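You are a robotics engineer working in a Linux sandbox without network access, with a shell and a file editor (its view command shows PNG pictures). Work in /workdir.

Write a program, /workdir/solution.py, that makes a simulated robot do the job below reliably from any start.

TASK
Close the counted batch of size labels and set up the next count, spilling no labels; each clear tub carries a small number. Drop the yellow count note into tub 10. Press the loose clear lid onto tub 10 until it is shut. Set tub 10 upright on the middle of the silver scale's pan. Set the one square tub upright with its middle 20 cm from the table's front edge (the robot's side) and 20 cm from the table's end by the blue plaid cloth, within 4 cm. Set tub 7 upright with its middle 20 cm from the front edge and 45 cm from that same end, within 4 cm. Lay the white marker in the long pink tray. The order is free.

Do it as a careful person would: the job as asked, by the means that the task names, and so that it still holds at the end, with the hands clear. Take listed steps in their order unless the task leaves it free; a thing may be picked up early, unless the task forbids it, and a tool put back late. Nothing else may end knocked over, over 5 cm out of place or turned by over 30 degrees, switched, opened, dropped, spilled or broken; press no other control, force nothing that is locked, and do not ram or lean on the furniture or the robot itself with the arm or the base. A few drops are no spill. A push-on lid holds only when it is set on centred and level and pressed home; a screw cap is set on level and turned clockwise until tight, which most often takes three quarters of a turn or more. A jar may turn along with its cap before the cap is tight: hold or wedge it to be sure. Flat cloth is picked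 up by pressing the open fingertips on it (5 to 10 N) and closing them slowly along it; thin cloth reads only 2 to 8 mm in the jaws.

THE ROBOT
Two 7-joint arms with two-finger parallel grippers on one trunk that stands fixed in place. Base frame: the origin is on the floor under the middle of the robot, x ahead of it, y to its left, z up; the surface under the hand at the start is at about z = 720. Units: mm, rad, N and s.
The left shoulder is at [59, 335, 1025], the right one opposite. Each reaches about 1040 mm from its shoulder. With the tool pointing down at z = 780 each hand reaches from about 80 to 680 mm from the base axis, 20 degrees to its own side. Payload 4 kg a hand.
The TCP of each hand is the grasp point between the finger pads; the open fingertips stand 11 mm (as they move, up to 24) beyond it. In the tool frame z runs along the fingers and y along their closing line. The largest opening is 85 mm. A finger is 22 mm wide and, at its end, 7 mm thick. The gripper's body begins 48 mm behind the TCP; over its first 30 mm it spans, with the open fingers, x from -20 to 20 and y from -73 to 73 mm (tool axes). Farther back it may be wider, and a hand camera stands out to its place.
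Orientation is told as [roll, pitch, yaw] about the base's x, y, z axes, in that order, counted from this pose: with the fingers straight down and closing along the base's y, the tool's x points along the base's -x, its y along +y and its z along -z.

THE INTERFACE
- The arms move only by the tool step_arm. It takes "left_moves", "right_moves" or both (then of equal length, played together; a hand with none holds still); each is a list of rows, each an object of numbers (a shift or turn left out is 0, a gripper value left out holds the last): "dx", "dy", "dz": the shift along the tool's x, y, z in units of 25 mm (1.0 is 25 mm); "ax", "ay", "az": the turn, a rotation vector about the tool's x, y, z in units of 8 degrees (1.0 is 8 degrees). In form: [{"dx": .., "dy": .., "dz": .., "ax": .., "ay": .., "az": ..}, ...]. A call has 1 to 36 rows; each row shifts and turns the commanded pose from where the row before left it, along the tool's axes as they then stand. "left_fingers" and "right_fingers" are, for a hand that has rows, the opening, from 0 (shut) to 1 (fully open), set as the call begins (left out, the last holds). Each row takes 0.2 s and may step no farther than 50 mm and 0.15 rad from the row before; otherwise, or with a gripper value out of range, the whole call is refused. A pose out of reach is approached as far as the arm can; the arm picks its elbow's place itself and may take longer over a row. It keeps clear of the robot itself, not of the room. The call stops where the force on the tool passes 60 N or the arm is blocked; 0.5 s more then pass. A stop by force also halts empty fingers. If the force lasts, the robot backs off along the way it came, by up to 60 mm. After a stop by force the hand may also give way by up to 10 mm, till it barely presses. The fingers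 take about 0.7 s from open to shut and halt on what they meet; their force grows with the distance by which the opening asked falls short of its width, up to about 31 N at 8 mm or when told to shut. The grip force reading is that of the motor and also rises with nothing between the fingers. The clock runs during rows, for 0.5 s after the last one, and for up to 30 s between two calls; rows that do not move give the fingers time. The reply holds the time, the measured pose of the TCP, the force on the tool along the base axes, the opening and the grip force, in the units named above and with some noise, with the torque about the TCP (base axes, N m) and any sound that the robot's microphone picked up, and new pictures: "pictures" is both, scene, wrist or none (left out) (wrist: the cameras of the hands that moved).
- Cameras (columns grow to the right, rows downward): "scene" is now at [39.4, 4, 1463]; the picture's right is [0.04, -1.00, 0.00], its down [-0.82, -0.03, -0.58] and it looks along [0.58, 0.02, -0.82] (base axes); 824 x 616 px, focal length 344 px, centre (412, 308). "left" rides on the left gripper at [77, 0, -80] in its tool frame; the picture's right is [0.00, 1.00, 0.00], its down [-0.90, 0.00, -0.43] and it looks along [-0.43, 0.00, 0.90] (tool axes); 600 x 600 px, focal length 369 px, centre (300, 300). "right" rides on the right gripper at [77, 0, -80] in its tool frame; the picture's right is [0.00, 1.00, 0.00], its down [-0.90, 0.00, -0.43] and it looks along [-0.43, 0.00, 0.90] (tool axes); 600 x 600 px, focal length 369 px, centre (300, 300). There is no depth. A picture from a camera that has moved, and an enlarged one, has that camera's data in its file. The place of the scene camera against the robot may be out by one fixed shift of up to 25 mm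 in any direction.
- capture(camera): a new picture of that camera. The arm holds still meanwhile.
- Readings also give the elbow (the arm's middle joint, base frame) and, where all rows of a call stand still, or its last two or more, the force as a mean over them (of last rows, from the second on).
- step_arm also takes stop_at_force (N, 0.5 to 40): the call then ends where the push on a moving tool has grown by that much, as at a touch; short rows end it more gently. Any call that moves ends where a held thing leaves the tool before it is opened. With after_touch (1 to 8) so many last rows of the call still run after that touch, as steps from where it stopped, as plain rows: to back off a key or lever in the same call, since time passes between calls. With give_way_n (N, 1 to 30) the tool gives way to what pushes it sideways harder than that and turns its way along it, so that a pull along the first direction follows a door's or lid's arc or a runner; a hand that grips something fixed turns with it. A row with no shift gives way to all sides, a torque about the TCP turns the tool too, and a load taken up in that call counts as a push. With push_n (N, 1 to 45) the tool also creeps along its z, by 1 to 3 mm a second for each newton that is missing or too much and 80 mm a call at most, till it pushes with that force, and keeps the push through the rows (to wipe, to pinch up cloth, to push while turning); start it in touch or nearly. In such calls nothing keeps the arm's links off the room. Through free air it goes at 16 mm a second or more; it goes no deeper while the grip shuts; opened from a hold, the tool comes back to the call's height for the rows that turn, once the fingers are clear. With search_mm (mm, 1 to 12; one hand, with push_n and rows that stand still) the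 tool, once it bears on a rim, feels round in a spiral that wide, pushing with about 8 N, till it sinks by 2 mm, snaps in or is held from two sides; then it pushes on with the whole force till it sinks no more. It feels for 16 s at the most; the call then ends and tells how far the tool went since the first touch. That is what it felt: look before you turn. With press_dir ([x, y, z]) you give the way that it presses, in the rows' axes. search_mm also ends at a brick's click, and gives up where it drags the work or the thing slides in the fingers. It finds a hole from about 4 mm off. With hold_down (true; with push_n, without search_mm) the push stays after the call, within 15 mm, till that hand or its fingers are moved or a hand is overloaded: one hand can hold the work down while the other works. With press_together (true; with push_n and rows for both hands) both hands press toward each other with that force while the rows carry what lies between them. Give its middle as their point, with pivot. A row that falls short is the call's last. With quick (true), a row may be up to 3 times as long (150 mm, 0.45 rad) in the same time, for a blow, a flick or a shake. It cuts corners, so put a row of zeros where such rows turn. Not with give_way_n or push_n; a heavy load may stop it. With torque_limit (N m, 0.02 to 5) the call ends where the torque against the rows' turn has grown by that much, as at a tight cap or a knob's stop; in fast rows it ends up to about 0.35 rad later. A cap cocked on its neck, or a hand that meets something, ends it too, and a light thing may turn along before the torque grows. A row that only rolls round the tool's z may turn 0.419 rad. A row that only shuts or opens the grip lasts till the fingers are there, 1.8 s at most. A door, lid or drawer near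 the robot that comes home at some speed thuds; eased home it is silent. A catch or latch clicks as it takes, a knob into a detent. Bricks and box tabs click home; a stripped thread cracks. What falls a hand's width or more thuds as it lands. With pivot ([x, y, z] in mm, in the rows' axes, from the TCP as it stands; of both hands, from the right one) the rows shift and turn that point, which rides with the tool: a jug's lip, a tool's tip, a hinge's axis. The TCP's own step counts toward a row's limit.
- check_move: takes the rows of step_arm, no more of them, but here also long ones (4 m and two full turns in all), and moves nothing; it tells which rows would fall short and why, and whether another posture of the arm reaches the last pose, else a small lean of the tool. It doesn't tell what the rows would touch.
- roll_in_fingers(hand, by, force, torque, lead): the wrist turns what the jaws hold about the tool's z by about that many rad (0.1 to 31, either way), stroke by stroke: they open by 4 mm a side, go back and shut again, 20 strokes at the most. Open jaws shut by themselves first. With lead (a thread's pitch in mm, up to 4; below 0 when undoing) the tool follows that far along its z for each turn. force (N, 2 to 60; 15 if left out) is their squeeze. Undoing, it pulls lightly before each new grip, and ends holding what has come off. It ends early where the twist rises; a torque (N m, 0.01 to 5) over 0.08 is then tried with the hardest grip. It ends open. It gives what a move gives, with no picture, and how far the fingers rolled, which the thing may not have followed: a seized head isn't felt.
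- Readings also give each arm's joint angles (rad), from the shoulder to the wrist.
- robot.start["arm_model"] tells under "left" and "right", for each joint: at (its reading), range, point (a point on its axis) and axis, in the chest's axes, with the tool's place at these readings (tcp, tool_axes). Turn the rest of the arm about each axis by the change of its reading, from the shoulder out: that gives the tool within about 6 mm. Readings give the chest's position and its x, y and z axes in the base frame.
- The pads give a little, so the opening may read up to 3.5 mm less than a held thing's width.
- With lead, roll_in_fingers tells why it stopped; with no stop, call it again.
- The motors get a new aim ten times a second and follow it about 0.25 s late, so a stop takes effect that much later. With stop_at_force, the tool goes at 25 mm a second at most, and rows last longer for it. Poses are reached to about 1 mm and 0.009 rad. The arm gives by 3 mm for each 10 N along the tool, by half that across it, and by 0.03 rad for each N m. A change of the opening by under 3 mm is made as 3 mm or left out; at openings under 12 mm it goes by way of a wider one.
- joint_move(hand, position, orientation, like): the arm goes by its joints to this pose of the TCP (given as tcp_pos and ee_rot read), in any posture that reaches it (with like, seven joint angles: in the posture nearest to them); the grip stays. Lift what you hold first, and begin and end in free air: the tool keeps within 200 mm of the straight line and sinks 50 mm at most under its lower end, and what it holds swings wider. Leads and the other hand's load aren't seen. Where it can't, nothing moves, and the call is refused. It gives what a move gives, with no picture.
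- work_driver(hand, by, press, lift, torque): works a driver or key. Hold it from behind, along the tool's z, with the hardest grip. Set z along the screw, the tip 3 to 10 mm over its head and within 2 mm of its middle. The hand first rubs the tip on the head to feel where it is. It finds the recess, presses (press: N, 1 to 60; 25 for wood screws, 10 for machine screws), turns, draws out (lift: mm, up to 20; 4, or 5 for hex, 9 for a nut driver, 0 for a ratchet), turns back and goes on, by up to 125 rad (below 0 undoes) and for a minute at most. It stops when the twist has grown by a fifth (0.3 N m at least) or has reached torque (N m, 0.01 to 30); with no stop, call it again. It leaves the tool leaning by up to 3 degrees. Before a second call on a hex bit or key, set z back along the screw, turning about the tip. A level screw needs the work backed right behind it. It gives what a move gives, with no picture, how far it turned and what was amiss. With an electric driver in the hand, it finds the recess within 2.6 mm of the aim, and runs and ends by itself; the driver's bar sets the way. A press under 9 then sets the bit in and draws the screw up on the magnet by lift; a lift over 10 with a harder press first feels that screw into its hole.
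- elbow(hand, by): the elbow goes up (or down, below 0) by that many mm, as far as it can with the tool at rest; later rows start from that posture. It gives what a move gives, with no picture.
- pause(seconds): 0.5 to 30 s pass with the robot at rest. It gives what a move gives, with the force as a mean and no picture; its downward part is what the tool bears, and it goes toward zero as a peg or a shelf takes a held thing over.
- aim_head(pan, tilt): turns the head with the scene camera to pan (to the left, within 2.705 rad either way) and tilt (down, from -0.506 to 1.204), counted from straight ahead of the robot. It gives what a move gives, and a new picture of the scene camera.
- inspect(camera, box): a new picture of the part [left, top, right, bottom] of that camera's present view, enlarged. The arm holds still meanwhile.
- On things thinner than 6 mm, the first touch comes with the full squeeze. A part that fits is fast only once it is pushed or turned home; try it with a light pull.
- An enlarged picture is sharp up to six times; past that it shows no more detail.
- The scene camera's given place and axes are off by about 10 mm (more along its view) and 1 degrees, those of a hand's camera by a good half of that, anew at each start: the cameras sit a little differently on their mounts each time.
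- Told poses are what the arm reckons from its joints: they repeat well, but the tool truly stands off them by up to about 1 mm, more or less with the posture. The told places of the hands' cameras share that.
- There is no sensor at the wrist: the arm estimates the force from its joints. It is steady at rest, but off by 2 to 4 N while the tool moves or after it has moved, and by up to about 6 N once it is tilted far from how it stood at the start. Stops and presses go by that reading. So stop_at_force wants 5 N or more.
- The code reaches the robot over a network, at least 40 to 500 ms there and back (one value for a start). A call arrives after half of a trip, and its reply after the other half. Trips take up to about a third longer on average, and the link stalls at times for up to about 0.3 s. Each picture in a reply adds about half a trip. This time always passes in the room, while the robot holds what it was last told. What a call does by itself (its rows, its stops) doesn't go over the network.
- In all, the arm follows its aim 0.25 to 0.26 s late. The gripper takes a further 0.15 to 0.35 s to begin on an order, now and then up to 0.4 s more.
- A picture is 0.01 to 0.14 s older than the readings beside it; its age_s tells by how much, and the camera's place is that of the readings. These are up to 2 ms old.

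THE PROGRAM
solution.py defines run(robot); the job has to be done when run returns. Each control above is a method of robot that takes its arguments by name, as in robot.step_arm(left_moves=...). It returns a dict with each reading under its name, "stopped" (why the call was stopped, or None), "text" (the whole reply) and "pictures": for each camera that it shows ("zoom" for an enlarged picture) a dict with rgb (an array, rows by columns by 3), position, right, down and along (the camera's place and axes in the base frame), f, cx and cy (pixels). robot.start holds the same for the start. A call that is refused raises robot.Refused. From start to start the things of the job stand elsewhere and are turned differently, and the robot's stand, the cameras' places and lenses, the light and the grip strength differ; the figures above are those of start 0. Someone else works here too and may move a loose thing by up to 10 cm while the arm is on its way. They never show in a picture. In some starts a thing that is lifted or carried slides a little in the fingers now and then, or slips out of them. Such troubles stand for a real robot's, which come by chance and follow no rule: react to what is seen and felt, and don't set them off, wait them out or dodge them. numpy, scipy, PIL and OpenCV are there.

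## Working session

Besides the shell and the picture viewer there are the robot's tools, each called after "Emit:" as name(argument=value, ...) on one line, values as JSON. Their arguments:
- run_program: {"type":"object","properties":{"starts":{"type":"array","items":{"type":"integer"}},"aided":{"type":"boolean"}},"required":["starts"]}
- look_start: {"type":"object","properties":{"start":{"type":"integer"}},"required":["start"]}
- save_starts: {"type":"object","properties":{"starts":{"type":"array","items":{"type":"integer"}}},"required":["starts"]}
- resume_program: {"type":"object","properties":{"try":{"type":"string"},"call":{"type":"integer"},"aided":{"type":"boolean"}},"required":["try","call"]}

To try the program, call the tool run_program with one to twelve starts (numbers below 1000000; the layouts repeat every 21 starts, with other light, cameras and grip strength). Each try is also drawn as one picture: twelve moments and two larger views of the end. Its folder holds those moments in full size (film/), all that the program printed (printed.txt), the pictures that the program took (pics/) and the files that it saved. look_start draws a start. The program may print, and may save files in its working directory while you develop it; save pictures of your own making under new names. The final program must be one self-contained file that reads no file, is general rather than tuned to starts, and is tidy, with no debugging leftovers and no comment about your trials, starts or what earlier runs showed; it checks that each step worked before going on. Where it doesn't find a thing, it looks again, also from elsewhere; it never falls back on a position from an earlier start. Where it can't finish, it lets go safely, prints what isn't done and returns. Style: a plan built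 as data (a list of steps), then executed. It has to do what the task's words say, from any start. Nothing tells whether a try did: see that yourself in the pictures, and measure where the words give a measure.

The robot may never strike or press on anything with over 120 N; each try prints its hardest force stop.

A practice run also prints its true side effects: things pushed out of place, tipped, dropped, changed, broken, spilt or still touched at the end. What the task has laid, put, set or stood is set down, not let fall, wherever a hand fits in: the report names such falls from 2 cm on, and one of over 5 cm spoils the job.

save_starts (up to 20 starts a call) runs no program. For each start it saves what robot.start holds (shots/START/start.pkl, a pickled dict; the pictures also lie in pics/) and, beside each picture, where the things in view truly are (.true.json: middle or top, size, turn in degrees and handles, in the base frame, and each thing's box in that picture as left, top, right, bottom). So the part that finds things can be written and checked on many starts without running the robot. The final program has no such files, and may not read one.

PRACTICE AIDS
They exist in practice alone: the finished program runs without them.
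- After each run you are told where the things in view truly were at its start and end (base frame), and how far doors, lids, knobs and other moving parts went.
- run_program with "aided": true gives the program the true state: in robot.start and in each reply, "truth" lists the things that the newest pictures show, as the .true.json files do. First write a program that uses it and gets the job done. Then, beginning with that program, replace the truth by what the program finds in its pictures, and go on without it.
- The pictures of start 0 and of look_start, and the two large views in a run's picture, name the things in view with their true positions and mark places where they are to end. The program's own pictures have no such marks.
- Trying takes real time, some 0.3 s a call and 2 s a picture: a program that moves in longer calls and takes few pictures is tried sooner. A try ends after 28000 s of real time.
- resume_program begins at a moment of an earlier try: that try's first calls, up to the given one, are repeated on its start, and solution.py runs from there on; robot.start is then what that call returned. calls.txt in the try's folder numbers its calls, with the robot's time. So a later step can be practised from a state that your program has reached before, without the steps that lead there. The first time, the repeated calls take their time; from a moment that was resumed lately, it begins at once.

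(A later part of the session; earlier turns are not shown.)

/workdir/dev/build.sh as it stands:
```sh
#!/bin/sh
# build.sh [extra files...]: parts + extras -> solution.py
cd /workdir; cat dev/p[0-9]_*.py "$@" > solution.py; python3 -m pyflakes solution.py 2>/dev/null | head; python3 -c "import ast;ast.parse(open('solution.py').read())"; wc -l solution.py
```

```bash
cd /workdir && cat dev/p5*.py
```

```text
# ---------------------------------------------------------------- taking and setting down

HOVER = 110.0
SLIDE = 22.0                # a thing may slide or sag this far down in the fingers
LID_WELL = 3.3              # the lid's sunken middle lies this far under its outline


@dataclass
class Grip:
    hold: Pose              # the tool in the thing's frame
    opening: float          # with which the jaws come up to the thing
    widths: tuple           # what they read once they have it
    cost: float
    feel: bool = False      # the fingertips first feel for the surface under them


def wall_grips(shape, pose):
    """An open tub is pinched by the middle of a wall, best the one toward the robot."""
    for side, flip, lean in product(range(4), (90, -90), (0, -12, 12, -25, 25)):
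        out = heading(90 * side)
        half = (shape.length, shape.width)[side % 2] / 2 - 3
        axes = turn(np.cross(Z, out), 11) @ turn(out, lean) @ down(90 * side + flip)
        cost = abs(lean) / 15 + half / 40 + 3 * (pose.R @ out)[0]
        yield Grip(tips_at(half * out + 19.5 * axes[:, 2], axes), 28, (3, 11), cost)


def rim_grips(shape, pose):
    """The lid, and the tub under it, are pinched by the lid's raised rim, best a long side."""
    for side, flip in product(range(4), (90, -90)):
        half = (shape.length, shape.width)[side % 2] / 2 - 5
        hold = tips_at(half * heading(90 * side) - LID_WELL * Z, down(90 * side + flip))
        yield Grip(hold, 26, (8, 15), half / 8, feel=True)


def barrel_grips(shape, pose):
    """The marker is taken across its barrel, with the fingertips just clear of the table."""
    for flip, roll, lean in product((0, 180), (0, -8, 8, -15, 15), (0, -12, 12, -22, 22, -32, 32)):
        axes = turn(X, roll) @ turn(Y, lean) @ down(flip)
        lowest = abs(axes[2, :2]) @ (11, 19)
        tips = 8 * X + axes[:, 2] * (shape.height - lowest) / -axes[2, 2]
        yield Grip(tips_at(tips, axes), 24, (9.5, 17), abs(roll) / 7 + (lean / 18) ** 2, feel=True)


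GRIPS = {TUB_7: wall_grips, SQUARE_TUB: wall_grips, LID: rim_grips, SHUT_TUB: rim_grips,
         MARKER: barrel_grips}


@dataclass
class Carry:
    hand: Hand
    grip: Grip
    way: list               # the thing's poses from over its place to over the goal
    goal: Pose


def ways_over(world, shape, goal):
    """Ways for the thing, each as low as what stands in between allows, with their costs.

    It is best drawn toward the table's front first, out from among its neighbours."""
    start, underside = world.where[shape], shape.underside()
    front = -world.table.R[:, 0]
    pull = min(150.0, (goal.p - start.p) @ front)
    lowest = max(start.p[2] + 18, goal.p[2] + 10)
    for cost, via in [(2, [])] + [(0, [start.shifted(pull * front)])] * int(pull > 30):
        for z in np.arange(lowest, lowest + 100, 4):
            way = [level(at_height(pose.p, z), pose.yaw) for pose in (start, *via, goal)]
            swept = np.array([pose.apply(underside) for pose in spaced(way, 12, 8)])
            if world.room(swept - (SLIDE - 8) * Z, [shape]) > 8:
                yield cost + (z - lowest) / 8 + abs(wrap(goal.yaw - start.yaw)) / 90, way
                break


def plan_carry(world, shape, goals):
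    """The easiest hand, grip, way and goal, such that the arm reaches and the hand hits nothing."""
    start = world.where[shape]
    ways = [(cost + rank / 3, way, goal) for rank, goal in enumerate(goals)
            for cost, way in ways_over(world, shape, goal)]
    options = []
    for hand, grip in product(world.hands, GRIPS[shape](shape, start)):
        approach = [(start @ grip.hold).backed(HOVER), start @ grip.hold]
        room = world.hand_room(approach, grip.opening, [shape, *world.under(shape, start)])
        if room > 1 and hand.reaches(approach):
            for cost, way, goal in ways:
                stretch = sum(norm((pose @ grip.hold).p - hand.shoulder) for pose in (start, goal))
                twist = abs(wrap(approach[1].facing - hand.rest.facing))
                cost += grip.cost + stretch / 400 + twist / 300 + max(0.0, 12 - room) / 3
                options.append((cost, Carry(hand, grip, way, goal)))
    options.sort(key=lambda option: option[0])
    for least_room, (_, plan) in product((8, 1), options):
        route = [pose @ plan.grip.hold for pose in (start, *plan.way, plan.goal)]
        route = [route[0].backed(HOVER), *route, route[-1].backed(60)]
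        apart_from = [shape, *world.under(shape, plan.goal)]
        if (world.hand_room(route[2:], plan.grip.opening, apart_from) > least_room
                and plan.hand.reaches(route)):
            return plan
    raise Blocked(f"no hand can bring {shape.name} to its place")


def fetch(world, shape, plan):
    """Takes the thing and carries it along the way; gives the tool's pose in the thing's frame."""
    hand, grip = world.use(plan.hand), plan.grip
    hand.travel((world.where[shape] @ grip.hold).backed(HOVER), grip.opening)
    pose = world.confirm(shape, hand)
    grasp = pose @ grip.hold
    hand.move(grasp.backed(35))
    if grip.feel:
        hand.feel(grasp)
        hand.move(hand.pose.shifted(0.7 * Z))
    else:
        hand.move(grasp, stride=10, stop_at_force=8)
    hold = pose.inverse() @ hand.pose
    if not grip.widths[0] < hand.grip(0) < grip.widths[1]:
        raise Trouble(f"the jaws read {hand.opening:.1f} mm on {shape.name}")
    hand.taken_at, world.carried = hand.pose, (shape, hold)
    hand.move(level(at_height(pose.p, plan.way[0].p[2]), pose.yaw) @ hold, stride=8)
    hand.move(*(pose @ hold for pose in plan.way[1:]), stride=20)
    if not grip.widths[0] < hand.opening < grip.widths[1]:
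        hand.taken_at = None
        raise Trouble(f"{shape.name} is no longer in the jaws")
    return hold


def release(world, pose, opening, onward=None):
    """Opens the fingers and draws them back or onward; the thing is expected in this pose."""
    hand, (shape, _) = world.working, world.carried
    hand.taken_at = world.carried = None
    world.note_place(shape, pose)
    hand.grip(opening)
    hand.move(onward or hand.pose.backed(30), stride=10)


def transfer(world, shape, goals, onto=None):
    """Brings a thing, just seen, to the easiest of these poses that is free."""
    goals = [goal for goal in goals if set(world.under(shape, goal)) <= {onto}]
    if not goals:
        raise Blocked(f"the place for {shape.name} is taken")
    plan = plan_carry(world, shape, goals)
    landing = plan.goal @ fetch(world, shape, plan)
    if plan.hand.lower(landing.shifted(1.5 * Z), early=4) > SLIDE:
        raise Trouble(f"{shape.name} met something on its way down")
    release(world, plan.goal, 19 if shape is MARKER else plan.grip.opening)


def stands_at(pose, point, mm):
    return norm((pose.p - point)[:2]) < mm and abs(pose.p[2] - point[2]) < 6 and pose.tilt < 4


# ---------------------------------------------------------------- the note

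NOTE_INSET = 6.0            # the note's middle lies this far inside the table's end to be pinched


def note_pinch(world, hand, table, point):
    """The way in to pinch the note where it overhangs the table's end; None if out of reach."""
    out = world.side * table.R[:, 1]
    for skew in (0, 8, 16):
        axes = turn(Z, skew * world.side) @ turn(np.cross(Z, out), 62) @ down(table.yaw + 180)
        beyond = 3 + skew / 5 - (point - table.p) @ out
        pinch = tips_at(at_height(point + beyond * out, TABLE_Z + 2), axes)
        route = [pinch.backed(40).shifted(70 * Z), pinch.backed(40), pinch]
        if hand.reaches(route):
            return route
    return None


def slide_note(world, hand):
    """Slides the note under shut fingertips until it overhangs the table's end."""
    note, table = world.where[NOTE], world.table
    yaws = sorted(range(45, 240, 15), key=lambda yaw: abs(yaw - 180))
    for spin, from_front, yaw in product((0, 90, -90, 180), (100, 140, 180, 220, 60), yaws):
        goal = level(world.on_table(from_front, NOTE_INSET, NOTE.height),
                     note.yaw + wrap(table.yaw - note.yaw, 90) + spin)
        axes = down(table.yaw + yaw * world.side)
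        end = tips_at(world.on_table(from_front, NOTE_INSET + 8), axes)
        route = [(note @ goal.inverse() @ end).backed(HOVER), note @ goal.inverse() @ end, end]
        if (world.hand_room(route, 0) > 5 and hand.reaches(route)
                and note_pinch(world, hand, table, goal.p)):
            break
    else:
        raise Blocked("the note has no free way to the table's end")
    hand.travel(route[0], 0)
    start = world.confirm(NOTE, hand) @ goal.inverse() @ end
    hand.move(start.backed(15))
    hand.feel(start)
    world.where[NOTE] = goal
    hand.follow([Pose(at_height(end.p, hand.pose.p[2]), end.R)], 15, push_n=4)
    hand.follow([hand.pose.backed(30)], 10)


def take_note(world, hand):
    for _ in range(3):
        note = world.locate(NOTE, hand)
        table = fit(world.corner, [world.last_view], world.table)
        inset = world.side * (table.p - note.p) @ table.R[:, 1]
        route = note_pinch(world, hand, table, note.p)
        if inset < NOTE_INSET + 4 and abs(wrap(note.yaw - table.yaw, 90)) < 15 and route:
            break
        slide_note(world, hand)
    else:
        raise Trouble("the note does not slide to the table's end")
    hand.travel(route[0].shifted(60 * Z), 30)
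    hand.move(*route[:2])
    hand.move(route[2], stride=10, stop_at_force=8)
    width = hand.grip(0)
    if not 0.5 < width < 5:
        raise Trouble(f"the jaws read {width:.1f} mm on the note")
    inward = -world.side * table.R[:, 1]
    hand.taken_at = route[2].shifted(100 * inward + 15 * Z)
    world.carried = (NOTE, note.inverse() @ hand.pose)
    hand.move(route[2].shifted(15 * Z), stride=10)
    hand.move(route[2].shifted(100 * inward + 60 * Z), stride=20)
    hand.move(Pose(note.p + 130 * (inward + Z), down(table.yaw + 180)), stride=25)


def way_to_drop(hand, tub):
    """From where the hand is to over the tub, aslant down to near the labels, and upright there.

    Let go like that, the note falls flat onto the labels instead of cutting in between them."""
    ways = []
    for end, flip in product((tub, tub @ HALF_TURN), (90, -90)):
        drop = end @ tips_at((8, 0, -8.5), turn(Y, 39) @ down(flip))
        inside = end @ tips_at(-15 * Z, down(flip) @ turn(Y, 22))
        over = end @ tips_at(76 * Z, down(flip))
        ways.append([hand.pose, over, drop.shifted(55 * Z), drop, inside])
    ways.sort(key=lambda way: way[0].gap(way[1])[1])
    return max(ways, key=lambda way: min(hand.arm.margin(way), 0.25))


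def guard_tub(world, hand):
    """Keeps the fingers inside tub 10 till it and what is in it have come to rest.

    While the labels give way under the note, the light tub may slide. The fingers stop it, and
    nudge it back to see whether it stays."""
    station, tub = hand.pose, world.where[TUB_10]
    home = tub.p
    for _ in range(6):
        views, at_rest = hand.wait_for_rest()
        tub = match_around(TUB_10, views, tub, in_sight=0.35)[0]
        outward = home - tub.p
        if np.any(abs(outward @ tub.R[:, :2]) > (44, 20)):
            hand.move(station.shifted(30 * outward / norm(outward)), station, stride=10)
        elif at_rest:
            break
    world.note_place(TUB_10, tub)
    hand.move(station.shifted(40 * Z), stride=10)


def drop_note(world):
    hand = world.hands[int(world.side < 0)]
    tub = world.locate(TUB_10, hand)
    take_note(world, hand)
    hand.move(way_to_drop(hand, tub)[1], stride=25)
    if not world.is_still_there(TUB_10, hand):
        world.locate(TUB_10, hand)
    tub = world.where[TUB_10]
    _, *approach, drop, inside = way_to_drop(hand, tub)
    hand.move(*approach, stride=25)
    hand.move(drop, stride=10, stop_at_force=8)
    if hand.opening < 0.5:
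        hand.taken_at = None
        raise Trouble("the note is no longer in the jaws")
    release(world, level(at_height(tub.p, TABLE_Z + NOTE.height), 0), 18, inside)
    guard_tub(world, hand)


def note_is_in_tub(world):
    """The note left the fingers over tub 10, and shows in there or else nowhere beside it."""
    tub, note = world.where.get(TUB_10), world.where.get(NOTE)
    if not world.note_dropped and tub and note and TUB_10.distance(tub, note.p) < 0:
        tub = world.locate(TUB_10)
        floor = tub.apply(grid(np.arange(-70, 70), np.arange(-45, 45), -35))
        if np.sum(world.last_view.sample(yellow, floor) > NOTE_YELLOW) < 60:
            for note in world.candidates(NOTE, world.survey()):
                if TUB_10.distance(tub, note.p) > 0 and world.examine(NOTE, note, None, False):
                    world.where[NOTE] = note
                    return False
        world.note_dropped = True
        del world.where[NOTE]
    return world.note_dropped


# ---------------------------------------------------------------- the lid

def lid_seats(tub):
    seat = level(at_height(tub.p, TABLE_Z + LID_ON_TUB), tub.yaw)
    return [seat, seat @ HALF_TURN]


def lid_is_seated(world):
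    lid, seat = world.where[LID], lid_seats(world.where[TUB_10])[0]
    return stands_at(lid, seat.p, 3.5) and abs(wrap(lid.yaw - seat.yaw, 180)) < 3


def lid_has_snapped(world):
    return "snap" in world.link.heard


def sight_seat(world, hand, hold, seat):
    """From a look that shows both the held lid and the tub's rim: the lid's seat, and its hold."""
    aside = 23 * hold.R[:, 0] + 22 * heading(bearing(hold.p)) + 45 * Z
    for _ in range(3):
        hand.move(seat @ hold.shifted(aside), stride=15)
        views = [hand.look()]
        lid = fit(LID, views, hand.pose @ hold.inverse())
        tub, share = match_around(TUB_10, views, world.where[TUB_10], in_sight=0.45)
        if support(LID, views, lid)[0] < 0.6:
            raise Trouble("the lid has shifted in the fingers")
        if share < 0.6:
            break
        world.where[TUB_10] = tub
        expected, seat = seat, min(lid_seats(tub), key=lambda pose: pose.gap(lid)[1])
        if max(np.divide(seat.gap(expected), (8, 5))) < 1:
            return seat, lid.inverse() @ hand.pose
    raise Trouble("tub 10 is no longer where it was")


def set_lid_on(world):
    plan = plan_carry(world, LID, lid_seats(world.where[TUB_10]))
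    hand = plan.hand
    seat, hold = sight_seat(world, hand, fetch(world, LID, plan), plan.goal)
    landing = seat @ hold
    hand.move(landing.shifted(25 * Z), landing.shifted(10 * Z), stride=10)
    hand.settle(landing.shifted(10 * Z))
    hand.lower(landing.shifted(1.5 * Z), early=3)
    release(world, seat, 24)


def upright_over(hand, point):
    """A pose within reach that has the fingertips straight down at the point."""
    poses = [tips_at(point, down(hand.pose.facing + yaw)) for yaw in (0, 45, -45, 90, -90, 180)]
    return max(poses, key=lambda pose: hand.reaches([pose]))


def press_lid(world):
    """Presses the middle of the lid till it is heard to snap."""
    lid = world.where[LID]
    hand = world.use(world.hand_for(lid.p))
    press = upright_over(hand, lid.p - LID_WELL * Z)
    hand.travel(press.backed(HOVER), 0)
    world.confirm(LID, hand)
    hand.move(press.backed(15))
    hand.feel(press)
    for force in (15, 30, 38):
        hand.step([{}] * 5, push_n=force)
        if lid_has_snapped(world):
            break
    hand.follow([hand.pose.backed(40)], 10)
    if not lid_has_snapped(world):
        raise Trouble("the lid did not snap")
    world.where[SHUT_TUB] = level(at_height(lid.p, TABLE_Z + SHUT_TUB.height), lid.yaw)
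    del world.where[LID], world.where[TUB_10]


def find_lid(world):
    """A lid that was lost on its way may lean on tub 10; the tub is then drawn from under it."""
    try:
        return world.locate(LID)
    except Blocked:
        if LID not in world.known_at or norm(world.where[LID].p - world.where[TUB_10].p) > 160:
            raise
    tub, hand = world.locate(TUB_10), world.working
    away = heading(bearing(tub.p - world.known_at[LID]))
    reach = min((55, 28) / (abs(away @ tub.R[:, :2]) + 1e-9))
    inside = upright_over(hand, tub.p + reach * away - 15 * Z)
    hand.travel(inside.backed(HOVER), 0)
    hand.move(inside.backed(50))
    hand.move(inside, inside.shifted(95 * away), stride=10, stop_at_force=8)
    world.note_place(TUB_10, tub.shifted(80 * away))
    hand.rise()
    return world.locate(LID)


def shut_tub(world):
    lid = find_lid(world)
    if not lid_has_snapped(world):
        if lid.p[2] < TABLE_Z + 30:
            world.locate(TUB_10)
        set_lid_on(world)
        world.locate(LID)
        if not lid_is_seated(world):
            raise Trouble("the lid lies off the tub's rim")
    press_lid(world)


def tub_is_shut(world):
    return SHUT_TUB in world.where


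# ---------------------------------------------------------------- the other steps

def pan_middle(world):
    return world.where[SCALE].apply([-18, 0, SHUT_TUB.height])


def weigh_tub(world):
    goals = [level(pan_middle(world), world.where[SCALE].yaw + yaw) for yaw in (0, 180, 90, 270)]
    transfer(world, SHUT_TUB, goals, SCALE)


def tub_is_on_scale(world):
    world.locate(SCALE)
    return stands_at(world.locate(SHUT_TUB), pan_middle(world), 10)


def set_tub(world, shape, from_front, from_end):
    point = world.on_table(from_front, from_end, shape.height)
    transfer(world, shape, [level(point, world.where[shape].yaw + yaw) for yaw in (0, 30, -30)])


def tub_is_set(world, shape, from_front, from_end):
    return stands_at(world.locate(shape), world.on_table(from_front, from_end, shape.height), 18)


def lay_marker(world):
    tray = world.where[TRAY]
    places = [level((along, 0, MARKER_IN_TRAY - TRAY.height), yaw)
              for along in (0, 40, -40, 80, -80) for yaw in (0, 180)]
    goals = [tray @ place @ level((-MARKER.beyond[0] / 2, 0, 0), 0) for place in places]
    transfer(world, MARKER, goals, TRAY)


def marker_is_in_tray(world):
    tray = world.locate(TRAY)
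    marker = tray.inverse() @ world.locate(MARKER)
    return bool(np.all(abs(marker.apply([[-52, 0, 0], [77, 0, 0]])[:, :2]) < (205, 13)))


# ---------------------------------------------------------------- the plan

@dataclass
class Step:
    words: str
    act: object
    check: object           # looks, and tells whether the step's aim holds
    arguments: tuple = ()
    needs: object = None    # the act of a step that has to be done before


PLAN = [
    Step("lay the marker in the tray", lay_marker, marker_is_in_tray),
    Step("drop the note into tub 10", drop_note, note_is_in_tub),
    Step("press the lid onto tub 10", shut_tub, tub_is_shut, needs=drop_note),
    Step("set tub 10 on the scale", weigh_tub, tub_is_on_scale, needs=shut_tub),
    Step("set the square tub in its place", set_tub, tub_is_set, (SQUARE_TUB, 200, 200)),
    Step("set tub 7 in its place", set_tub, tub_is_set, (TUB_7, 200, 450)),
]
TRIES = 4                   # at one step, before the next is taken up
ROUNDS = 3                  # through the plan; the last one finds nothing left to do


def recover(world, words, trouble):
    print(f"{words}: {trouble}")
    try:
        world.let_go()
    except world.troubles as further:
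        print(f"{words}: {further}")


def perform(world, step):
    """Looks whether the step's aim holds and acts till it does; tells whether it holds."""
    for tries_left in range(TRIES, -1, -1):
        try:
            if step.check(world, *step.arguments):
                return True
            if tries_left:
                world.acts += 1
                step.act(world, *step.arguments)
        except world.troubles as trouble:
            recover(world, step.words, trouble)
            if isinstance(trouble, Blocked):
                break
    return False


def work_through(world):
    """Goes through the plan until a round needs no act; gives the steps that are not done."""
    for _ in range(ROUNDS):
        undone, acts_before = [], world.acts
        for step in PLAN:
            if step.needs in [other.act for other in undone] or not perform(world, step):
                undone.append(step)
        if world.acts == acts_before:
            break
    return undone


def run(robot):
    world = World(robot)
    stock = Step("look over the table", World.take_stock, World.has_stock)
    undone = work_through(world) if perform(world, stock) else PLAN
    perform(world, Step("take the hands away", World.park, World.is_parked))
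    for step in undone:
        print(f"Not done: {step.words}.")
    if not undone:
        print("All steps are done.")
```

```bash
cd /workdir && dev/build.sh && cp solution.py dev/final_v1.py && grep -nE "open\(|pickle|truth|debug|import " solution.py; tail -5 solution.py
```

```text
1572 solution.py
7:import math
8:from dataclasses import dataclass, replace
9:from functools import cache
10:from itertools import combinations, product
12:import cv2
13:import numpy as np
14:from scipy.optimize import least_squares
15:from scipy.spatial.distance import cdist
16:from scipy.spatial.transform import Rotation
    perform(world, Step("take the hands away", World.park, World.is_parked))
    for step in undone:
        print(f"Not done: {step.words}.")
    if not undone:
        print("All steps are done.")
```

Emit:
run_program(starts=[8400,8403,8406,8409,8415,8416])

```text
start 8400: the program ran to its end; ended at 496 s after 272 calls; force stops 0; side effects: none; picture: runs/061_start8400/film.png
truly, at the start (base frame, mm): count note middle [490.0, 260.0, 721.0], its own corners [[461.0, 273.0, 722.0], [476.0, 232.0, 722.0], [519.0, 247.0, 720.0], [504.0, 288.0, 720.0]], 100% lying open; number 10 tub middle [490.0, 40.0, 749.0], turned -90.0 degrees; kitchen scale pan top [438.0, -300.0, 738.0], turned -90.0 degrees; marker pen middle [684.0, 8.0, 727.0], turned -37.0 degrees; pen tray top [575.0, -299.0, 724.0], turned 92.0 degrees; number 7 tub middle [778.0, -84.0, 742.0], turned -101.0 degrees; square number 8 tub middle [700.0, 206.0, 756.0], turned -90.0 degrees; tub lid middle [450.0, -120.0, 723.0], turned -90.0 degrees; long pink tray middle [575.0, -299.0, 725.0], turned 92.0 degrees; tape tag middle [633.0, -40.0, 721.0], turned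 -72.0 degrees; kitchen scale middle [420.0, -300.0, 729.0], turned -90.0 degrees; eraser middle [704.0, -38.0, 723.0], turned -57.0 degrees; stray blank label middle [702.0, -8.0, 721.0], its own corners [[690.0, -15.0, 721.0], [702.0, -22.0, 721.0], [714.0, 0.0, 721.0], [701.0, 6.0, 721.0]], 100% lying open; kitchen scale tare button middle [334.0, -355.0, 739.0], slid to -0.0 (shut 0.0, open 2.0); filled mailing bag middle [670.0, -413.0, 765.0]; marker cap middle [718.0, 53.0, 728.0], turned -37.0 degrees
truly, at the end (base frame, mm): count note middle [478.0, -301.0, 752.0], its own corners [[458.0, -278.0, 759.0], [457.0, -321.0, 764.0], [500.0, -324.0, 748.0], [500.0, -280.0, 742.0]], 100% lying open; number 10 tub middle [436.0, -298.0, 767.0], turned -90.0 degrees; kitchen scale pan top [438.0, -300.0, 738.0], turned -90.0 degrees; marker pen middle [573.0, -298.0, 731.0], turned 3.0 degrees; pen tray top [571.0, -299.0, 724.0], turned 92.0 degrees; number 7 tub middle [478.0, 50.0, 742.0], turned -101.0 degrees; work table top [665.0, -350.0, 720.0], turned -90.0 degrees; square number 8 tub middle [479.0, 300.0, 756.0], turned -89.0 degrees; tub lid middle [436.0, -298.0, 795.0], turned -90.0 degrees; kitchen scale tare button middle [334.0, -355.0, 739.0], slid to -0.0 (shut 0.0, open 2.0); xxxl size label middle [461.0, 355.0, 729.0], its own corners [[449.0, 361.0, 729.0], [449.0, 347.0, 730.0], [473.0, 348.0, 728.0], [473.0, 362.0, 727.0]], 100% lying open; xxxl size label middle [443.0, 350.0, 728.0], its own corners [[433.0, 359.0, 726.0], [430.0, 345.0, 727.0], [454.0, 341.0, 729.0], [457.0, 354.0, 728.0]], 100% lying open; xxxl size label middle [479.0, 351.0, 730.0], its own corners [[491.0, 358.0, 729.0], [479.0, 364.0, 727.0], [467.0, 343.0, 730.0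], [479.0, 337.0, 733.0]], 100% lying open; xxxl size label middle [456.0, 341.0, 730.0], its own corners [[470.0, 340.0, 729.0], [463.0, 328.0, 729.0], [443.0, 341.0, 731.0], [450.0, 353.0, 732.0]], 100% lying open; count slip middle [577.0, -481.0, 724.0], its own corners [[589.0, -489.0, 725.0], [582.0, -468.0, 725.0], [565.0, -473.0, 725.0], [571.0, -494.0, 725.0]], 100% lying open; xxxl size label middle [491.0, 354.0, 729.0], its own corners [[501.0, 362.0, 728.0], [503.0, 349.0, 733.0], [480.0, 345.0, 731.0], [478.0, 358.0, 726.0]], 100% lying open
truly, parts that move: kitchen scale tare button slides from 0 (shut) to 2 (open) mm: -0 at the start, -0 to -0 on the way, -0 at the end
All steps are done.

start 8403: the program ran to its end; ended at 595 s after 299 calls; force stops 0; side effects: none; picture: runs/061_start8403/film.png
truly, at the start (base frame, mm): count note middle [490.0, 310.0, 721.0], its own corners [[461.0, 323.0, 722.0], [476.0, 282.0, 722.0], [519.0, 297.0, 720.0], [504.0, 338.0, 720.0]], 100% lying open; number 10 tub middle [378.0, 97.0, 749.0], turned -96.0 degrees; kitchen scale pan top [438.0, -250.0, 738.0], turned -90.0 degrees; marker pen middle [684.0, 58.0, 727.0], turned -37.0 degrees; pen tray top [575.0, -185.0, 724.0], turned -90.0 degrees; number 7 tub middle [778.0, -34.0, 742.0], turned -101.0 degrees; work table top [665.0, -300.0, 720.0], turned -90.0 degrees; square number 8 tub middle [700.0, 256.0, 756.0], turned -90.0 degrees; kitchen scale middle [420.0, -250.0, 729.0], turned -90.0 degrees; tub lid middle [450.0, -70.0, 723.0], turned -90.0 degrees; kitchen scale tare button middle [334.0, -305.0, 739.0], slid to -0.0 (shut 0.0, open 2.0); long pink tray middle [575.0, -185.0, 725.0], turned -90.0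 degrees; xxxl size label middle [648.0, 293.0, 727.0], its own corners [[653.0, 306.0, 725.0], [639.0, 304.0, 725.0], [642.0, 280.0, 727.0], [656.0, 282.0, 728.0]], 100% lying open; xxxl size label middle [655.0, 286.0, 730.0], its own corners [[659.0, 272.0, 731.0], [668.0, 282.0, 733.0], [652.0, 299.0, 728.0], [642.0, 289.0, 728.0]], 100% lying open; xxxl size label middle [650.0, 264.0, 729.0], its own corners [[659.0, 274.0, 730.0], [645.0, 277.0, 729.0], [641.0, 253.0, 728.0], [654.0, 251.0, 730.0]], 100% lying open; xxxl size label middle [642.0, 232.0, 728.0], its own corners [[649.0, 244.0, 730.0], [636.0, 243.0, 725.0], [635.0, 220.0, 726.0], [648.0, 220.0, 733.0]], 100% lying open
truly, at the end (base frame, mm): count note middle [480.0, -292.0, 764.0], its own corners [[502.0, -287.0, 742.0], [458.0, -287.0, 742.0], [458.0, -297.0, 787.0], [502.0, -296.0, 787.0]], 37% lying open; number 10 tub middle [437.0, -252.0, 767.0], turned -89.0 degrees; kitchen scale pan top [438.0, -250.0, 738.0], turned -90.0 degrees; marker pen middle [573.0, -189.0, 731.0], turned 0.0 degrees; pen tray top [572.0, -185.0, 724.0], turned -90.0 degrees; number 7 tub middle [481.0, 100.0, 742.0], turned -101.0 degrees; work table top [665.0, -300.0, 720.0], turned -90.0 degrees; square number 8 tub middle [481.0, 348.0, 756.0], turned -90.0 degrees; xxxl size label middle [445.0, 398.0, 728.0], its own corners [[434.0, 407.0, 726.0], [431.0, 393.0, 728.0], [455.0, 389.0, 729.0], [458.0, 402.0, 728.0]], 100% lying open; xxxl size label middle [462.0, 403.0, 729.0], its own corners [[450.0, 409.0, 730.0], [451.0, 395.0, 730.0], [475.0, 396.0, 728.0], [474.0, 410.0, 727.0]], 100% lying open; xxxl size label middle [449.0, 394.0, 727.0], its own corners [[461.0, 387.0, 728.0], [449.0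, 380.0, 727.0], [436.0, 400.0, 726.0], [448.0, 407.0, 726.0]], 100% lying open; xxxl size label middle [458.0, 389.0, 730.0], its own corners [[472.0, 388.0, 729.0], [464.0, 376.0, 729.0], [444.0, 389.0, 731.0], [452.0, 401.0, 732.0]], 100% lying open; xxxl size label middle [481.0, 399.0, 730.0], its own corners [[493.0, 407.0, 729.0], [480.0, 412.0, 726.0], [470.0, 391.0, 731.0], [482.0, 386.0, 734.0]], 100% lying open; xxxl size label middle [428.0, 385.0, 727.0], its own corners [[433.0, 398.0, 725.0], [419.0, 395.0, 725.0], [423.0, 372.0, 727.0], [437.0, 374.0, 728.0]], 100% lying open; xxxl size label middle [435.0, 379.0, 730.0], its own corners [[439.0, 365.0, 731.0], [448.0, 375.0, 732.0], [432.0, 392.0, 728.0], [422.0, 382.0, 728.0]], 100% lying open; xxxl size label middle [449.0, 390.0, 726.0], its own corners [[437.0, 397.0, 726.0], [437.0, 383.0, 726.0], [461.0, 383.0, 726.0], [461.0, 397.0, 726.0]], 100% lying open
truly, parts that move: kitchen scale tare button slides from 0 (shut) to 2 (open) mm: -0 at the start, -0 to -0 on the way, -0 at the end
All steps are done.

start 8406: the program ran to its end; ended at 507 s after 253 calls; force stops 0; side effects: none; picture: runs/061_start8406/film.png
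truly, at the start (base frame, mm): count note middle [540.0, 260.0, 721.0], its own corners [[511.0, 273.0, 722.0], [526.0, 232.0, 722.0], [569.0, 247.0, 720.0], [554.0, 288.0, 720.0]], 100% lying open; number 10 tub middle [474.0, 54.0, 749.0], turned -67.0 degrees; kitchen scale pan top [488.0, -300.0, 738.0], turned -90.0 degrees; marker pen middle [734.0, 8.0, 727.0], turned -37.0 degrees; pen tray top [625.0, -235.0, 724.0], turned -90.0 degrees; number 7 tub middle [828.0, -84.0, 742.0], turned -101.0 degrees; square number 8 tub middle [750.0, 206.0, 756.0], turned -90.0 degrees; kitchen scale middle [470.0, -300.0, 729.0], turned -90.0 degrees; tub lid middle [500.0, -120.0, 723.0], turned -90.0 degrees; kitchen scale tare button middle [384.0, -355.0, 739.0], slid to -0.0 (shut 0.0, open 2.0); xxxl size label middle [697.0, 243.0, 727.0], its own corners [[703.0, 256.0, 725.0], [689.0, 254.0, 725.0], [692.0, 230.0, 727.0], [706.0, 232.0, 728.0]], 100% lying open; xxxl size label middle [700.0, 214.0, 729.0], its own corners [[709.0, 224.0, 730.0], [695.0, 227.0, 729.0], [691.0, 203.0, 728.0], [704.0, 201.0, 730.0]], 100% lying open; xxxl size label middle [692.0, 182.0, 728.0], its own corners [[698.0, 194.0, 730.0], [686.0, 193.0, 725.0], [685.0, 170.0, 726.0], [698.0, 170.0, 733.0]], 100% lying open; xxxl size label middle [705.0, 236.0, 730.0], its own corners [[709.0, 222.0, 731.0], [718.0, 232.0, 733.0], [702.0, 249.0, 728.0], [692.0, 239.0, 728.0]], 100% lying open; xxxl size label middle [700.0, 232.0, 726.0], its own corners [[712.0, 224.0, 726.0], [699.0, 219.0, 728.0], [689.0, 240.0, 725.0], [702.0, 246.0, 726.0]], 100% lying open; xxxl size label middle [707.0, 208.0, 731.0], its own corners [[699.0, 197.0, 732.0], [693.0, 209.0, 732.0], [715.0, 219.0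, 730.0], [721.0, 206.0, 730.0]], 100% lying open
truly, at the end (base frame, mm): count note middle [452.0, -289.0, 753.0], its own corners [[462.0, -317.0, 744.0], [481.0, -284.0, 766.0], [442.0, -260.0, 764.0], [423.0, -294.0, 742.0]], 99% lying open; number 10 tub middle [487.0, -302.0, 767.0], turned -90.0 degrees; kitchen scale pan top [488.0, -300.0, 738.0], turned -90.0 degrees; marker pen middle [626.0, -237.0, 731.0], turned 0.0 degrees; pen tray top [625.0, -235.0, 724.0], turned -90.0 degrees; number 7 tub middle [529.0, 50.0, 742.0], turned -101.0 degrees; square number 8 tub middle [529.0, 300.0, 756.0], turned -90.0 degrees; tub lid middle [487.0, -302.0, 795.0], turned -90.0 degrees; kitchen scale tare button middle [384.0, -355.0, 739.0], slid to -0.0 (shut 0.0, open 2.0); xxxl size label middle [493.0, 350.0, 728.0], its own corners [[483.0, 359.0, 726.0], [480.0, 345.0, 728.0], [504.0, 341.0, 729.0], [506.0, 355.0, 728.0]], 100% lying open; xxxl size label middle [511.0, 355.0, 729.0], its own corners [[499.0, 361.0, 729.0], [499.0, 347.0, 730.0], [523.0, 348.0, 728.0], [522.0, 362.0, 727.0]], 100% lying open; xxxl size label middle [477.0, 337.0, 727.0], its own corners [[482.0, 350.0, 725.0], [468.0, 348.0, 725.0], [472.0, 324.0, 727.0], [486.0, 326.0, 728.0]], 100% lying open; xxxl size label middle [484.0, 331.0, 730.0], its own corners [[488.0, 317.0, 731.0], [497.0, 327.0, 732.0], [480.0, 344.0, 728.0], [471.0, 334.0, 728.0]], 100% lying open; xxxl size label middle [506.0, 341.0, 730.0], its own corners [[520.0, 340.0, 730.0], [512.0, 329.0, 729.0], [492.0, 342.0, 731.0], [500.0, 353.0, 732.0]], 100% lying open; xxxl size label middle [529.0, 351.0, 730.0], its own corners [[541.0, 358.0, 729.0], [529.0, 364.0, 727.0], [517.0, 344.0, 730.0],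 [529.0, 337.0, 733.0]], 100% lying open; xxxl size label middle [493.0, 328.0, 729.0], its own corners [[502.0, 318.0, 729.0], [506.0, 331.0, 730.0], [483.0, 338.0, 728.0], [479.0, 325.0, 729.0]], 100% lying open
truly, parts that move: kitchen scale tare button slides from 0 (shut) to 2 (open) mm: -0 at the start, -0 to -0 on the way, -0 at the end
All steps are done.

start 8409: the program ran to its end; ended at 1008 s after 464 calls; force stops 0; side effects: none; picture: runs/061_start8409/film.png
truly, at the start (base frame, mm): count note middle [540.0, 210.0, 721.0], its own corners [[511.0, 223.0, 722.0], [526.0, 182.0, 722.0], [569.0, 197.0, 720.0], [554.0, 238.0, 720.0]], 100% lying open; number 10 tub middle [507.0, -11.0, 749.0], turned 4.0 degrees; kitchen scale pan top [488.0, -350.0, 738.0], turned -90.0 degrees; marker pen middle [734.0, -42.0, 727.0], turned -37.0 degrees; pen tray top [625.0, -285.0, 724.0], turned -90.0 degrees; number 7 tub middle [828.0, -134.0, 742.0], turned -101.0 degrees; square number 8 tub middle [750.0, 156.0, 756.0], turned -90.0 degrees; tub lid middle [500.0, -170.0, 723.0], turned -90.0 degrees; kitchen scale middle [470.0, -350.0, 729.0], turned -90.0 degrees; kitchen scale tare button middle [384.0, -405.0, 739.0], slid to -0.0 (shut 0.0, open 2.0); xxxl size label middle [692.0, 132.0, 728.0], its own corners [[698.0, 144.0, 730.0], [686.0, 143.0, 725.0], [685.0, 120.0, 726.0], [698.0, 120.0, 733.0]], 100% lying open; xxxl size label middle [700.0, 164.0, 729.0], its own corners [[709.0, 174.0, 730.0], [695.0, 177.0, 729.0], [691.0, 153.0, 728.0], [704.0, 151.0, 730.0]], 100% lying open; xxxl size label middle [697.0, 193.0, 727.0], its own corners [[703.0, 206.0, 725.0], [689.0, 204.0, 725.0], [692.0,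 180.0, 727.0], [706.0, 182.0, 728.0]], 100% lying open; xxxl size label middle [698.0, 124.0, 729.0], its own corners [[694.0, 137.0, 727.0], [707.0, 135.0, 731.0], [703.0, 111.0, 731.0], [690.0, 113.0, 728.0]], 100% lying open; xxxl size label middle [705.0, 186.0, 730.0], its own corners [[709.0, 172.0, 731.0], [718.0, 182.0, 733.0], [702.0, 199.0, 728.0], [692.0, 189.0, 728.0]], 100% lying open; xxl size label middle [701.0, 148.0, 727.0], its own corners [[703.0, 134.0, 726.0], [690.0, 140.0, 725.0], [699.0, 162.0, 728.0], [712.0, 156.0, 728.0]], 100% lying open
truly, at the end (base frame, mm): count note middle [768.0, 154.0, 739.0], its own corners [[740.0, 141.0, 746.0], [782.0, 126.0, 744.0], [796.0, 168.0, 733.0], [755.0, 183.0, 735.0]], 100% lying open; number 10 tub middle [760.0, 143.0, 749.0], turned 87.0 degrees; kitchen scale pan top [488.0, -350.0, 738.0], turned -90.0 degrees; marker pen middle [627.0, -287.0, 731.0], turned 0.0 degrees; pen tray top [625.0, -285.0, 724.0], turned -90.0 degrees; number 7 tub middle [828.0, -134.0, 742.0], turned -101.0 degrees; square number 8 tub middle [531.0, 249.0, 756.0], turned -91.0 degrees; kitchen scale tare button middle [384.0, -405.0, 739.0], slid to -0.0 (shut 0.0, open 2.0); kitchen scale middle [470.0, -350.0, 729.0], turned -90.0 degrees; xxxl size label middle [493.0, 292.0, 728.0], its own corners [[483.0, 301.0, 727.0], [480.0, 288.0, 728.0], [504.0, 283.0, 729.0], [506.0, 297.0, 728.0]], 100% lying open; xxxl size label middle [511.0, 297.0, 729.0], its own corners [[499.0, 304.0, 729.0], [500.0, 290.0, 730.0], [523.0, 290.0, 728.0], [523.0, 304.0, 727.0]], 100% lying open; xxxl size label middle [512.0, 298.0, 726.0], its own corners [[502.0, 308.0, 725.0], [499.0, 295.0, 726.0], [522.0, 289.0, 726.0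], [525.0, 302.0, 726.0]], 100% lying open; xxxl size label middle [497.0, 288.0, 727.0], its own corners [[510.0, 282.0, 728.0], [498.0, 274.0, 727.0], [485.0, 294.0, 727.0], [497.0, 302.0, 726.0]], 100% lying open; xxxl size label middle [477.0, 280.0, 726.0], its own corners [[483.0, 292.0, 725.0], [469.0, 292.0, 725.0], [471.0, 268.0, 728.0], [485.0, 269.0, 728.0]], 100% lying open; xxxl size label middle [498.0, 286.0, 726.0], its own corners [[486.0, 293.0, 726.0], [486.0, 279.0, 726.0], [510.0, 278.0, 726.0], [510.0, 292.0, 726.0]], 100% lying open; xxxl size label middle [517.0, 296.0, 725.0], its own corners [[504.0, 299.0, 725.0], [514.0, 309.0, 725.0], [531.0, 292.0, 725.0], [521.0, 282.0, 725.0]], 100% lying open
truly, parts that move: kitchen scale tare button slides from 0 (shut) to 2 (open) mm: -0 at the start, -0 to -0 on the way, -0 at the end
press the lid onto tub 10: the lid is not to be seen
set the square tub in its place: the square tub is no longer where it was
set tub 7 in its place: the place for tub 7 is taken
No number can be read on what looks like tub 10.
press the lid onto tub 10: it found no way there; nothing moved
press the lid onto tub 10: the lid is not to be seen
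set tub 7 in its place: the place for tub 7 is taken
press the lid onto tub 10: the lid is not to be seen
set tub 7 in its place: the place for tub 7 is taken
Not done: press the lid onto tub 10.
Not done: set tub 10 on the scale.
Not done: set tub 7 in its place.

start 8415: the program ran to its end; ended at 506 s after 262 calls; force stops 0; side effects: none; picture: runs/061_start8415/film.png
truly, at the start (base frame, mm): count note middle [540.0, 310.0, 721.0], its own corners [[511.0, 323.0, 722.0], [526.0, 282.0, 722.0], [569.0, 297.0, 720.0], [554.0, 338.0, 720.0]], 100% lying open; number 10 tub middle [456.0, 86.0, 749.0], turned -79.0 degrees; kitchen scale pan top [488.0, -250.0, 738.0], turned -90.0 degrees; marker pen middle [734.0, 58.0, 727.0], turned -37.0 degrees; pen tray top [626.0, -185.0, 724.0], turned -90.0 degrees; number 7 tub middle [828.0, -34.0, 742.0], turned -101.0 degrees; square number 8 tub middle [749.0, 257.0, 756.0], turned -90.0 degrees; tub lid middle [500.0, -70.0, 723.0], turned -90.0 degrees; kitchen scale middle [470.0, -250.0, 729.0], turned -90.0 degrees; kitchen scale tare button middle [384.0, -305.0, 739.0], slid to -0.0 (shut 0.0, open 2.0); long pink tray middle [626.0, -185.0, 725.0], turned -90.0 degrees; count slip middle [627.0, -3.0, 724.0], its own corners [[615.0, 5.0, 725.0], [620.0, -16.0, 725.0], [638.0, -11.0, 725.0], [633.0, 10.0, 725.0]], 100% lying open; tape tag middle [683.0, 10.0, 721.0], turned -72.0 degrees; xxxl size label middle [697.0, 293.0, 727.0], its own corners [[703.0, 306.0, 725.0], [689.0, 304.0, 725.0], [692.0, 280.0, 727.0], [706.0, 282.0, 728.0]], 100% lying open; xxxl size label middle [700.0, 264.0, 729.0], its own corners [[709.0, 274.0, 730.0], [695.0, 277.0, 729.0],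 [691.0, 253.0, 728.0], [704.0, 251.0, 730.0]], 100% lying open; xxxl size label middle [692.0, 232.0, 728.0], its own corners [[698.0, 244.0, 730.0], [686.0, 244.0, 725.0], [685.0, 220.0, 726.0], [698.0, 220.0, 733.0]], 100% lying open
truly, at the end (base frame, mm): count note middle [451.0, -248.0, 753.0], its own corners [[421.0, -254.0, 761.0], [441.0, -220.0, 742.0], [481.0, -242.0, 742.0], [461.0, -277.0, 761.0]], 100% lying open; number 10 tub middle [489.0, -251.0, 767.0], turned -89.0 degrees; kitchen scale pan top [488.0, -250.0, 738.0], turned -90.0 degrees; marker pen middle [631.0, -191.0, 731.0], turned -1.0 degrees; pen tray top [623.0, -185.0, 724.0], turned -90.0 degrees; number 7 tub middle [531.0, 97.0, 742.0], turned -101.0 degrees; square number 8 tub middle [532.0, 348.0, 756.0], turned -90.0 degrees; xxxl size label middle [481.0, 384.0, 727.0], its own corners [[486.0, 397.0, 725.0], [472.0, 395.0, 725.0], [476.0, 371.0, 727.0], [490.0, 374.0, 728.0]], 100% lying open; xxxl size label middle [515.0, 402.0, 729.0], its own corners [[503.0, 409.0, 729.0], [503.0, 395.0, 730.0], [527.0, 396.0, 728.0], [527.0, 410.0, 727.0]], 100% lying open; xxxl size label middle [487.0, 379.0, 730.0], its own corners [[491.0, 365.0, 731.0], [501.0, 375.0, 732.0], [484.0, 392.0, 728.0], [474.0, 382.0, 728.0]], 100% lying open; xxxl size label middle [484.0, 374.0, 726.0], its own corners [[495.0, 366.0, 726.0], [482.0, 360.0, 728.0], [472.0, 382.0, 725.0], [485.0, 388.0, 726.0]], 100% lying open; xxxl size label middle [497.0, 375.0, 729.0], its own corners [[506.0, 365.0, 729.0], [510.0, 378.0, 730.0], [487.0, 386.0, 728.0], [483.0, 372.0, 729.0]], 100% lying open; xxxl size label middle [500.0, 373.0, 728.0], its own corners [[487.0, 368.0, 729.0], [499.0, 360.0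, 729.0], [513.0, 379.0, 729.0], [501.0, 387.0, 729.0]], 100% lying open; xxxl size label middle [534.0, 399.0, 730.0], its own corners [[546.0, 406.0, 729.0], [534.0, 412.0, 726.0], [522.0, 392.0, 730.0], [533.0, 385.0, 734.0]], 100% lying open; xxxl size label middle [483.0, 355.0, 729.0], its own corners [[492.0, 366.0, 730.0], [478.0, 368.0, 728.0], [474.0, 344.0, 728.0], [488.0, 342.0, 731.0]], 100% lying open; xxxl size label middle [520.0, 376.0, 731.0], its own corners [[506.0, 379.0, 731.0], [516.0, 389.0, 732.0], [534.0, 374.0, 730.0], [525.0, 363.0, 729.0]], 100% lying open
truly, parts that move: kitchen scale tare button slides from 0 (shut) to 2 (open) mm: -0 at the start, -0 to -0 on the way, -0 at the end
All steps are done.

start 8416: the program ran to its end; ended at 470 s after 251 calls; force stops 0; side effects: none; picture: runs/061_start8416/film.png
truly, at the start (base frame, mm): count note middle [540.0, 260.0, 721.0], its own corners [[511.0, 273.0, 722.0], [526.0, 232.0, 722.0], [569.0, 247.0, 720.0], [554.0, 288.0, 720.0]], 100% lying open; number 10 tub middle [473.0, 37.0, 749.0], turned -66.0 degrees; kitchen scale pan top [488.0, -300.0, 738.0], turned -90.0 degrees; marker pen middle [734.0, 8.0, 727.0], turned -37.0 degrees; pen tray top [625.0, -235.0, 724.0], turned -90.0 degrees; number 7 tub middle [828.0, -84.0, 742.0], turned -101.0 degrees; square number 8 tub middle [750.0, 206.0, 756.0], turned -90.0 degrees; kitchen scale middle [470.0, -300.0, 729.0], turned -90.0 degrees; tub lid middle [500.0, -120.0, 723.0], turned -90.0 degrees; long pink tray middle [625.0, -235.0, 725.0], turned -90.0 degrees; kitchen scale tare button middle [384.0, -355.0, 739.0], slid to -0.0 (shut 0.0, open 2.0); count slip middle [626.0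, -53.0, 724.0], its own corners [[615.0, -45.0, 725.0], [620.0, -66.0, 725.0], [638.0, -62.0, 725.0], [633.0, -40.0, 725.0]], 100% lying open; xxxl size label middle [692.0, 182.0, 728.0], its own corners [[698.0, 194.0, 730.0], [686.0, 193.0, 725.0], [685.0, 170.0, 726.0], [698.0, 170.0, 733.0]], 100% lying open; xxxl size label middle [698.0, 174.0, 729.0], its own corners [[694.0, 187.0, 727.0], [707.0, 185.0, 731.0], [703.0, 161.0, 731.0], [690.0, 163.0, 728.0]], 100% lying open; xxxl size label middle [700.0, 214.0, 729.0], its own corners [[709.0, 224.0, 730.0], [695.0, 227.0, 729.0], [691.0, 203.0, 728.0], [704.0, 201.0, 730.0]], 100% lying open; xxl size label middle [701.0, 198.0, 727.0], its own corners [[703.0, 184.0, 726.0], [690.0, 190.0, 725.0], [699.0, 212.0, 728.0], [712.0, 206.0, 728.0]], 100% lying open
truly, at the end (base frame, mm): count note middle [550.0, -280.0, 767.0], its own corners [[558.0, -299.0, 791.0], [553.0, -306.0, 748.0], [545.0, -261.0, 742.0], [549.0, -254.0, 785.0]], 24% lying open; number 10 tub middle [488.0, -301.0, 767.0], turned -89.0 degrees; kitchen scale pan top [488.0, -300.0, 738.0], turned -90.0 degrees; marker pen middle [626.0, -239.0, 731.0], turned 0.0 degrees; pen tray top [625.0, -235.0, 724.0], turned -90.0 degrees; number 7 tub middle [529.0, 50.0, 742.0], turned -101.0 degrees; square number 8 tub middle [530.0, 300.0, 756.0], turned -90.0 degrees; tub lid middle [488.0, -301.0, 795.0], turned -90.0 degrees; kitchen scale tare button middle [384.0, -355.0, 739.0], slid to -0.0 (shut 0.0, open 2.0); xxxl size label middle [494.0, 350.0, 728.0], its own corners [[483.0, 359.0, 726.0], [481.0, 345.0, 728.0], [504.0, 341.0, 729.0], [507.0, 354.0, 728.0]], 100% lying open; xxxl size label middle [511.0, 355.0, 729.0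], its own corners [[499.0, 361.0, 729.0], [500.0, 347.0, 730.0], [523.0, 348.0, 728.0], [523.0, 362.0, 727.0]], 100% lying open; xxxl size label middle [477.0, 337.0, 727.0], its own corners [[482.0, 349.0, 725.0], [468.0, 347.0, 725.0], [473.0, 324.0, 727.0], [486.0, 326.0, 728.0]], 100% lying open; xxxl size label middle [484.0, 331.0, 730.0], its own corners [[488.0, 317.0, 731.0], [497.0, 327.0, 732.0], [481.0, 344.0, 728.0], [471.0, 334.0, 728.0]], 100% lying open; xxxl size label middle [507.0, 341.0, 730.0], its own corners [[521.0, 340.0, 730.0], [513.0, 328.0, 729.0], [493.0, 342.0, 731.0], [501.0, 353.0, 732.0]], 100% lying open; xxxl size label middle [529.0, 351.0, 730.0], its own corners [[541.0, 358.0, 729.0], [529.0, 364.0, 727.0], [517.0, 344.0, 730.0], [529.0, 337.0, 733.0]], 100% lying open; xxxl size label middle [480.0, 326.0, 726.0], its own corners [[492.0, 318.0, 726.0], [479.0, 312.0, 728.0], [469.0, 334.0, 725.0], [482.0, 340.0, 726.0]], 100% lying open
truly, parts that move: kitchen scale tare button slides from 0 (shut) to 2 (open) mm: -0 at the start, -0 to -0 on the way, -0 at the end
All steps are done.
```

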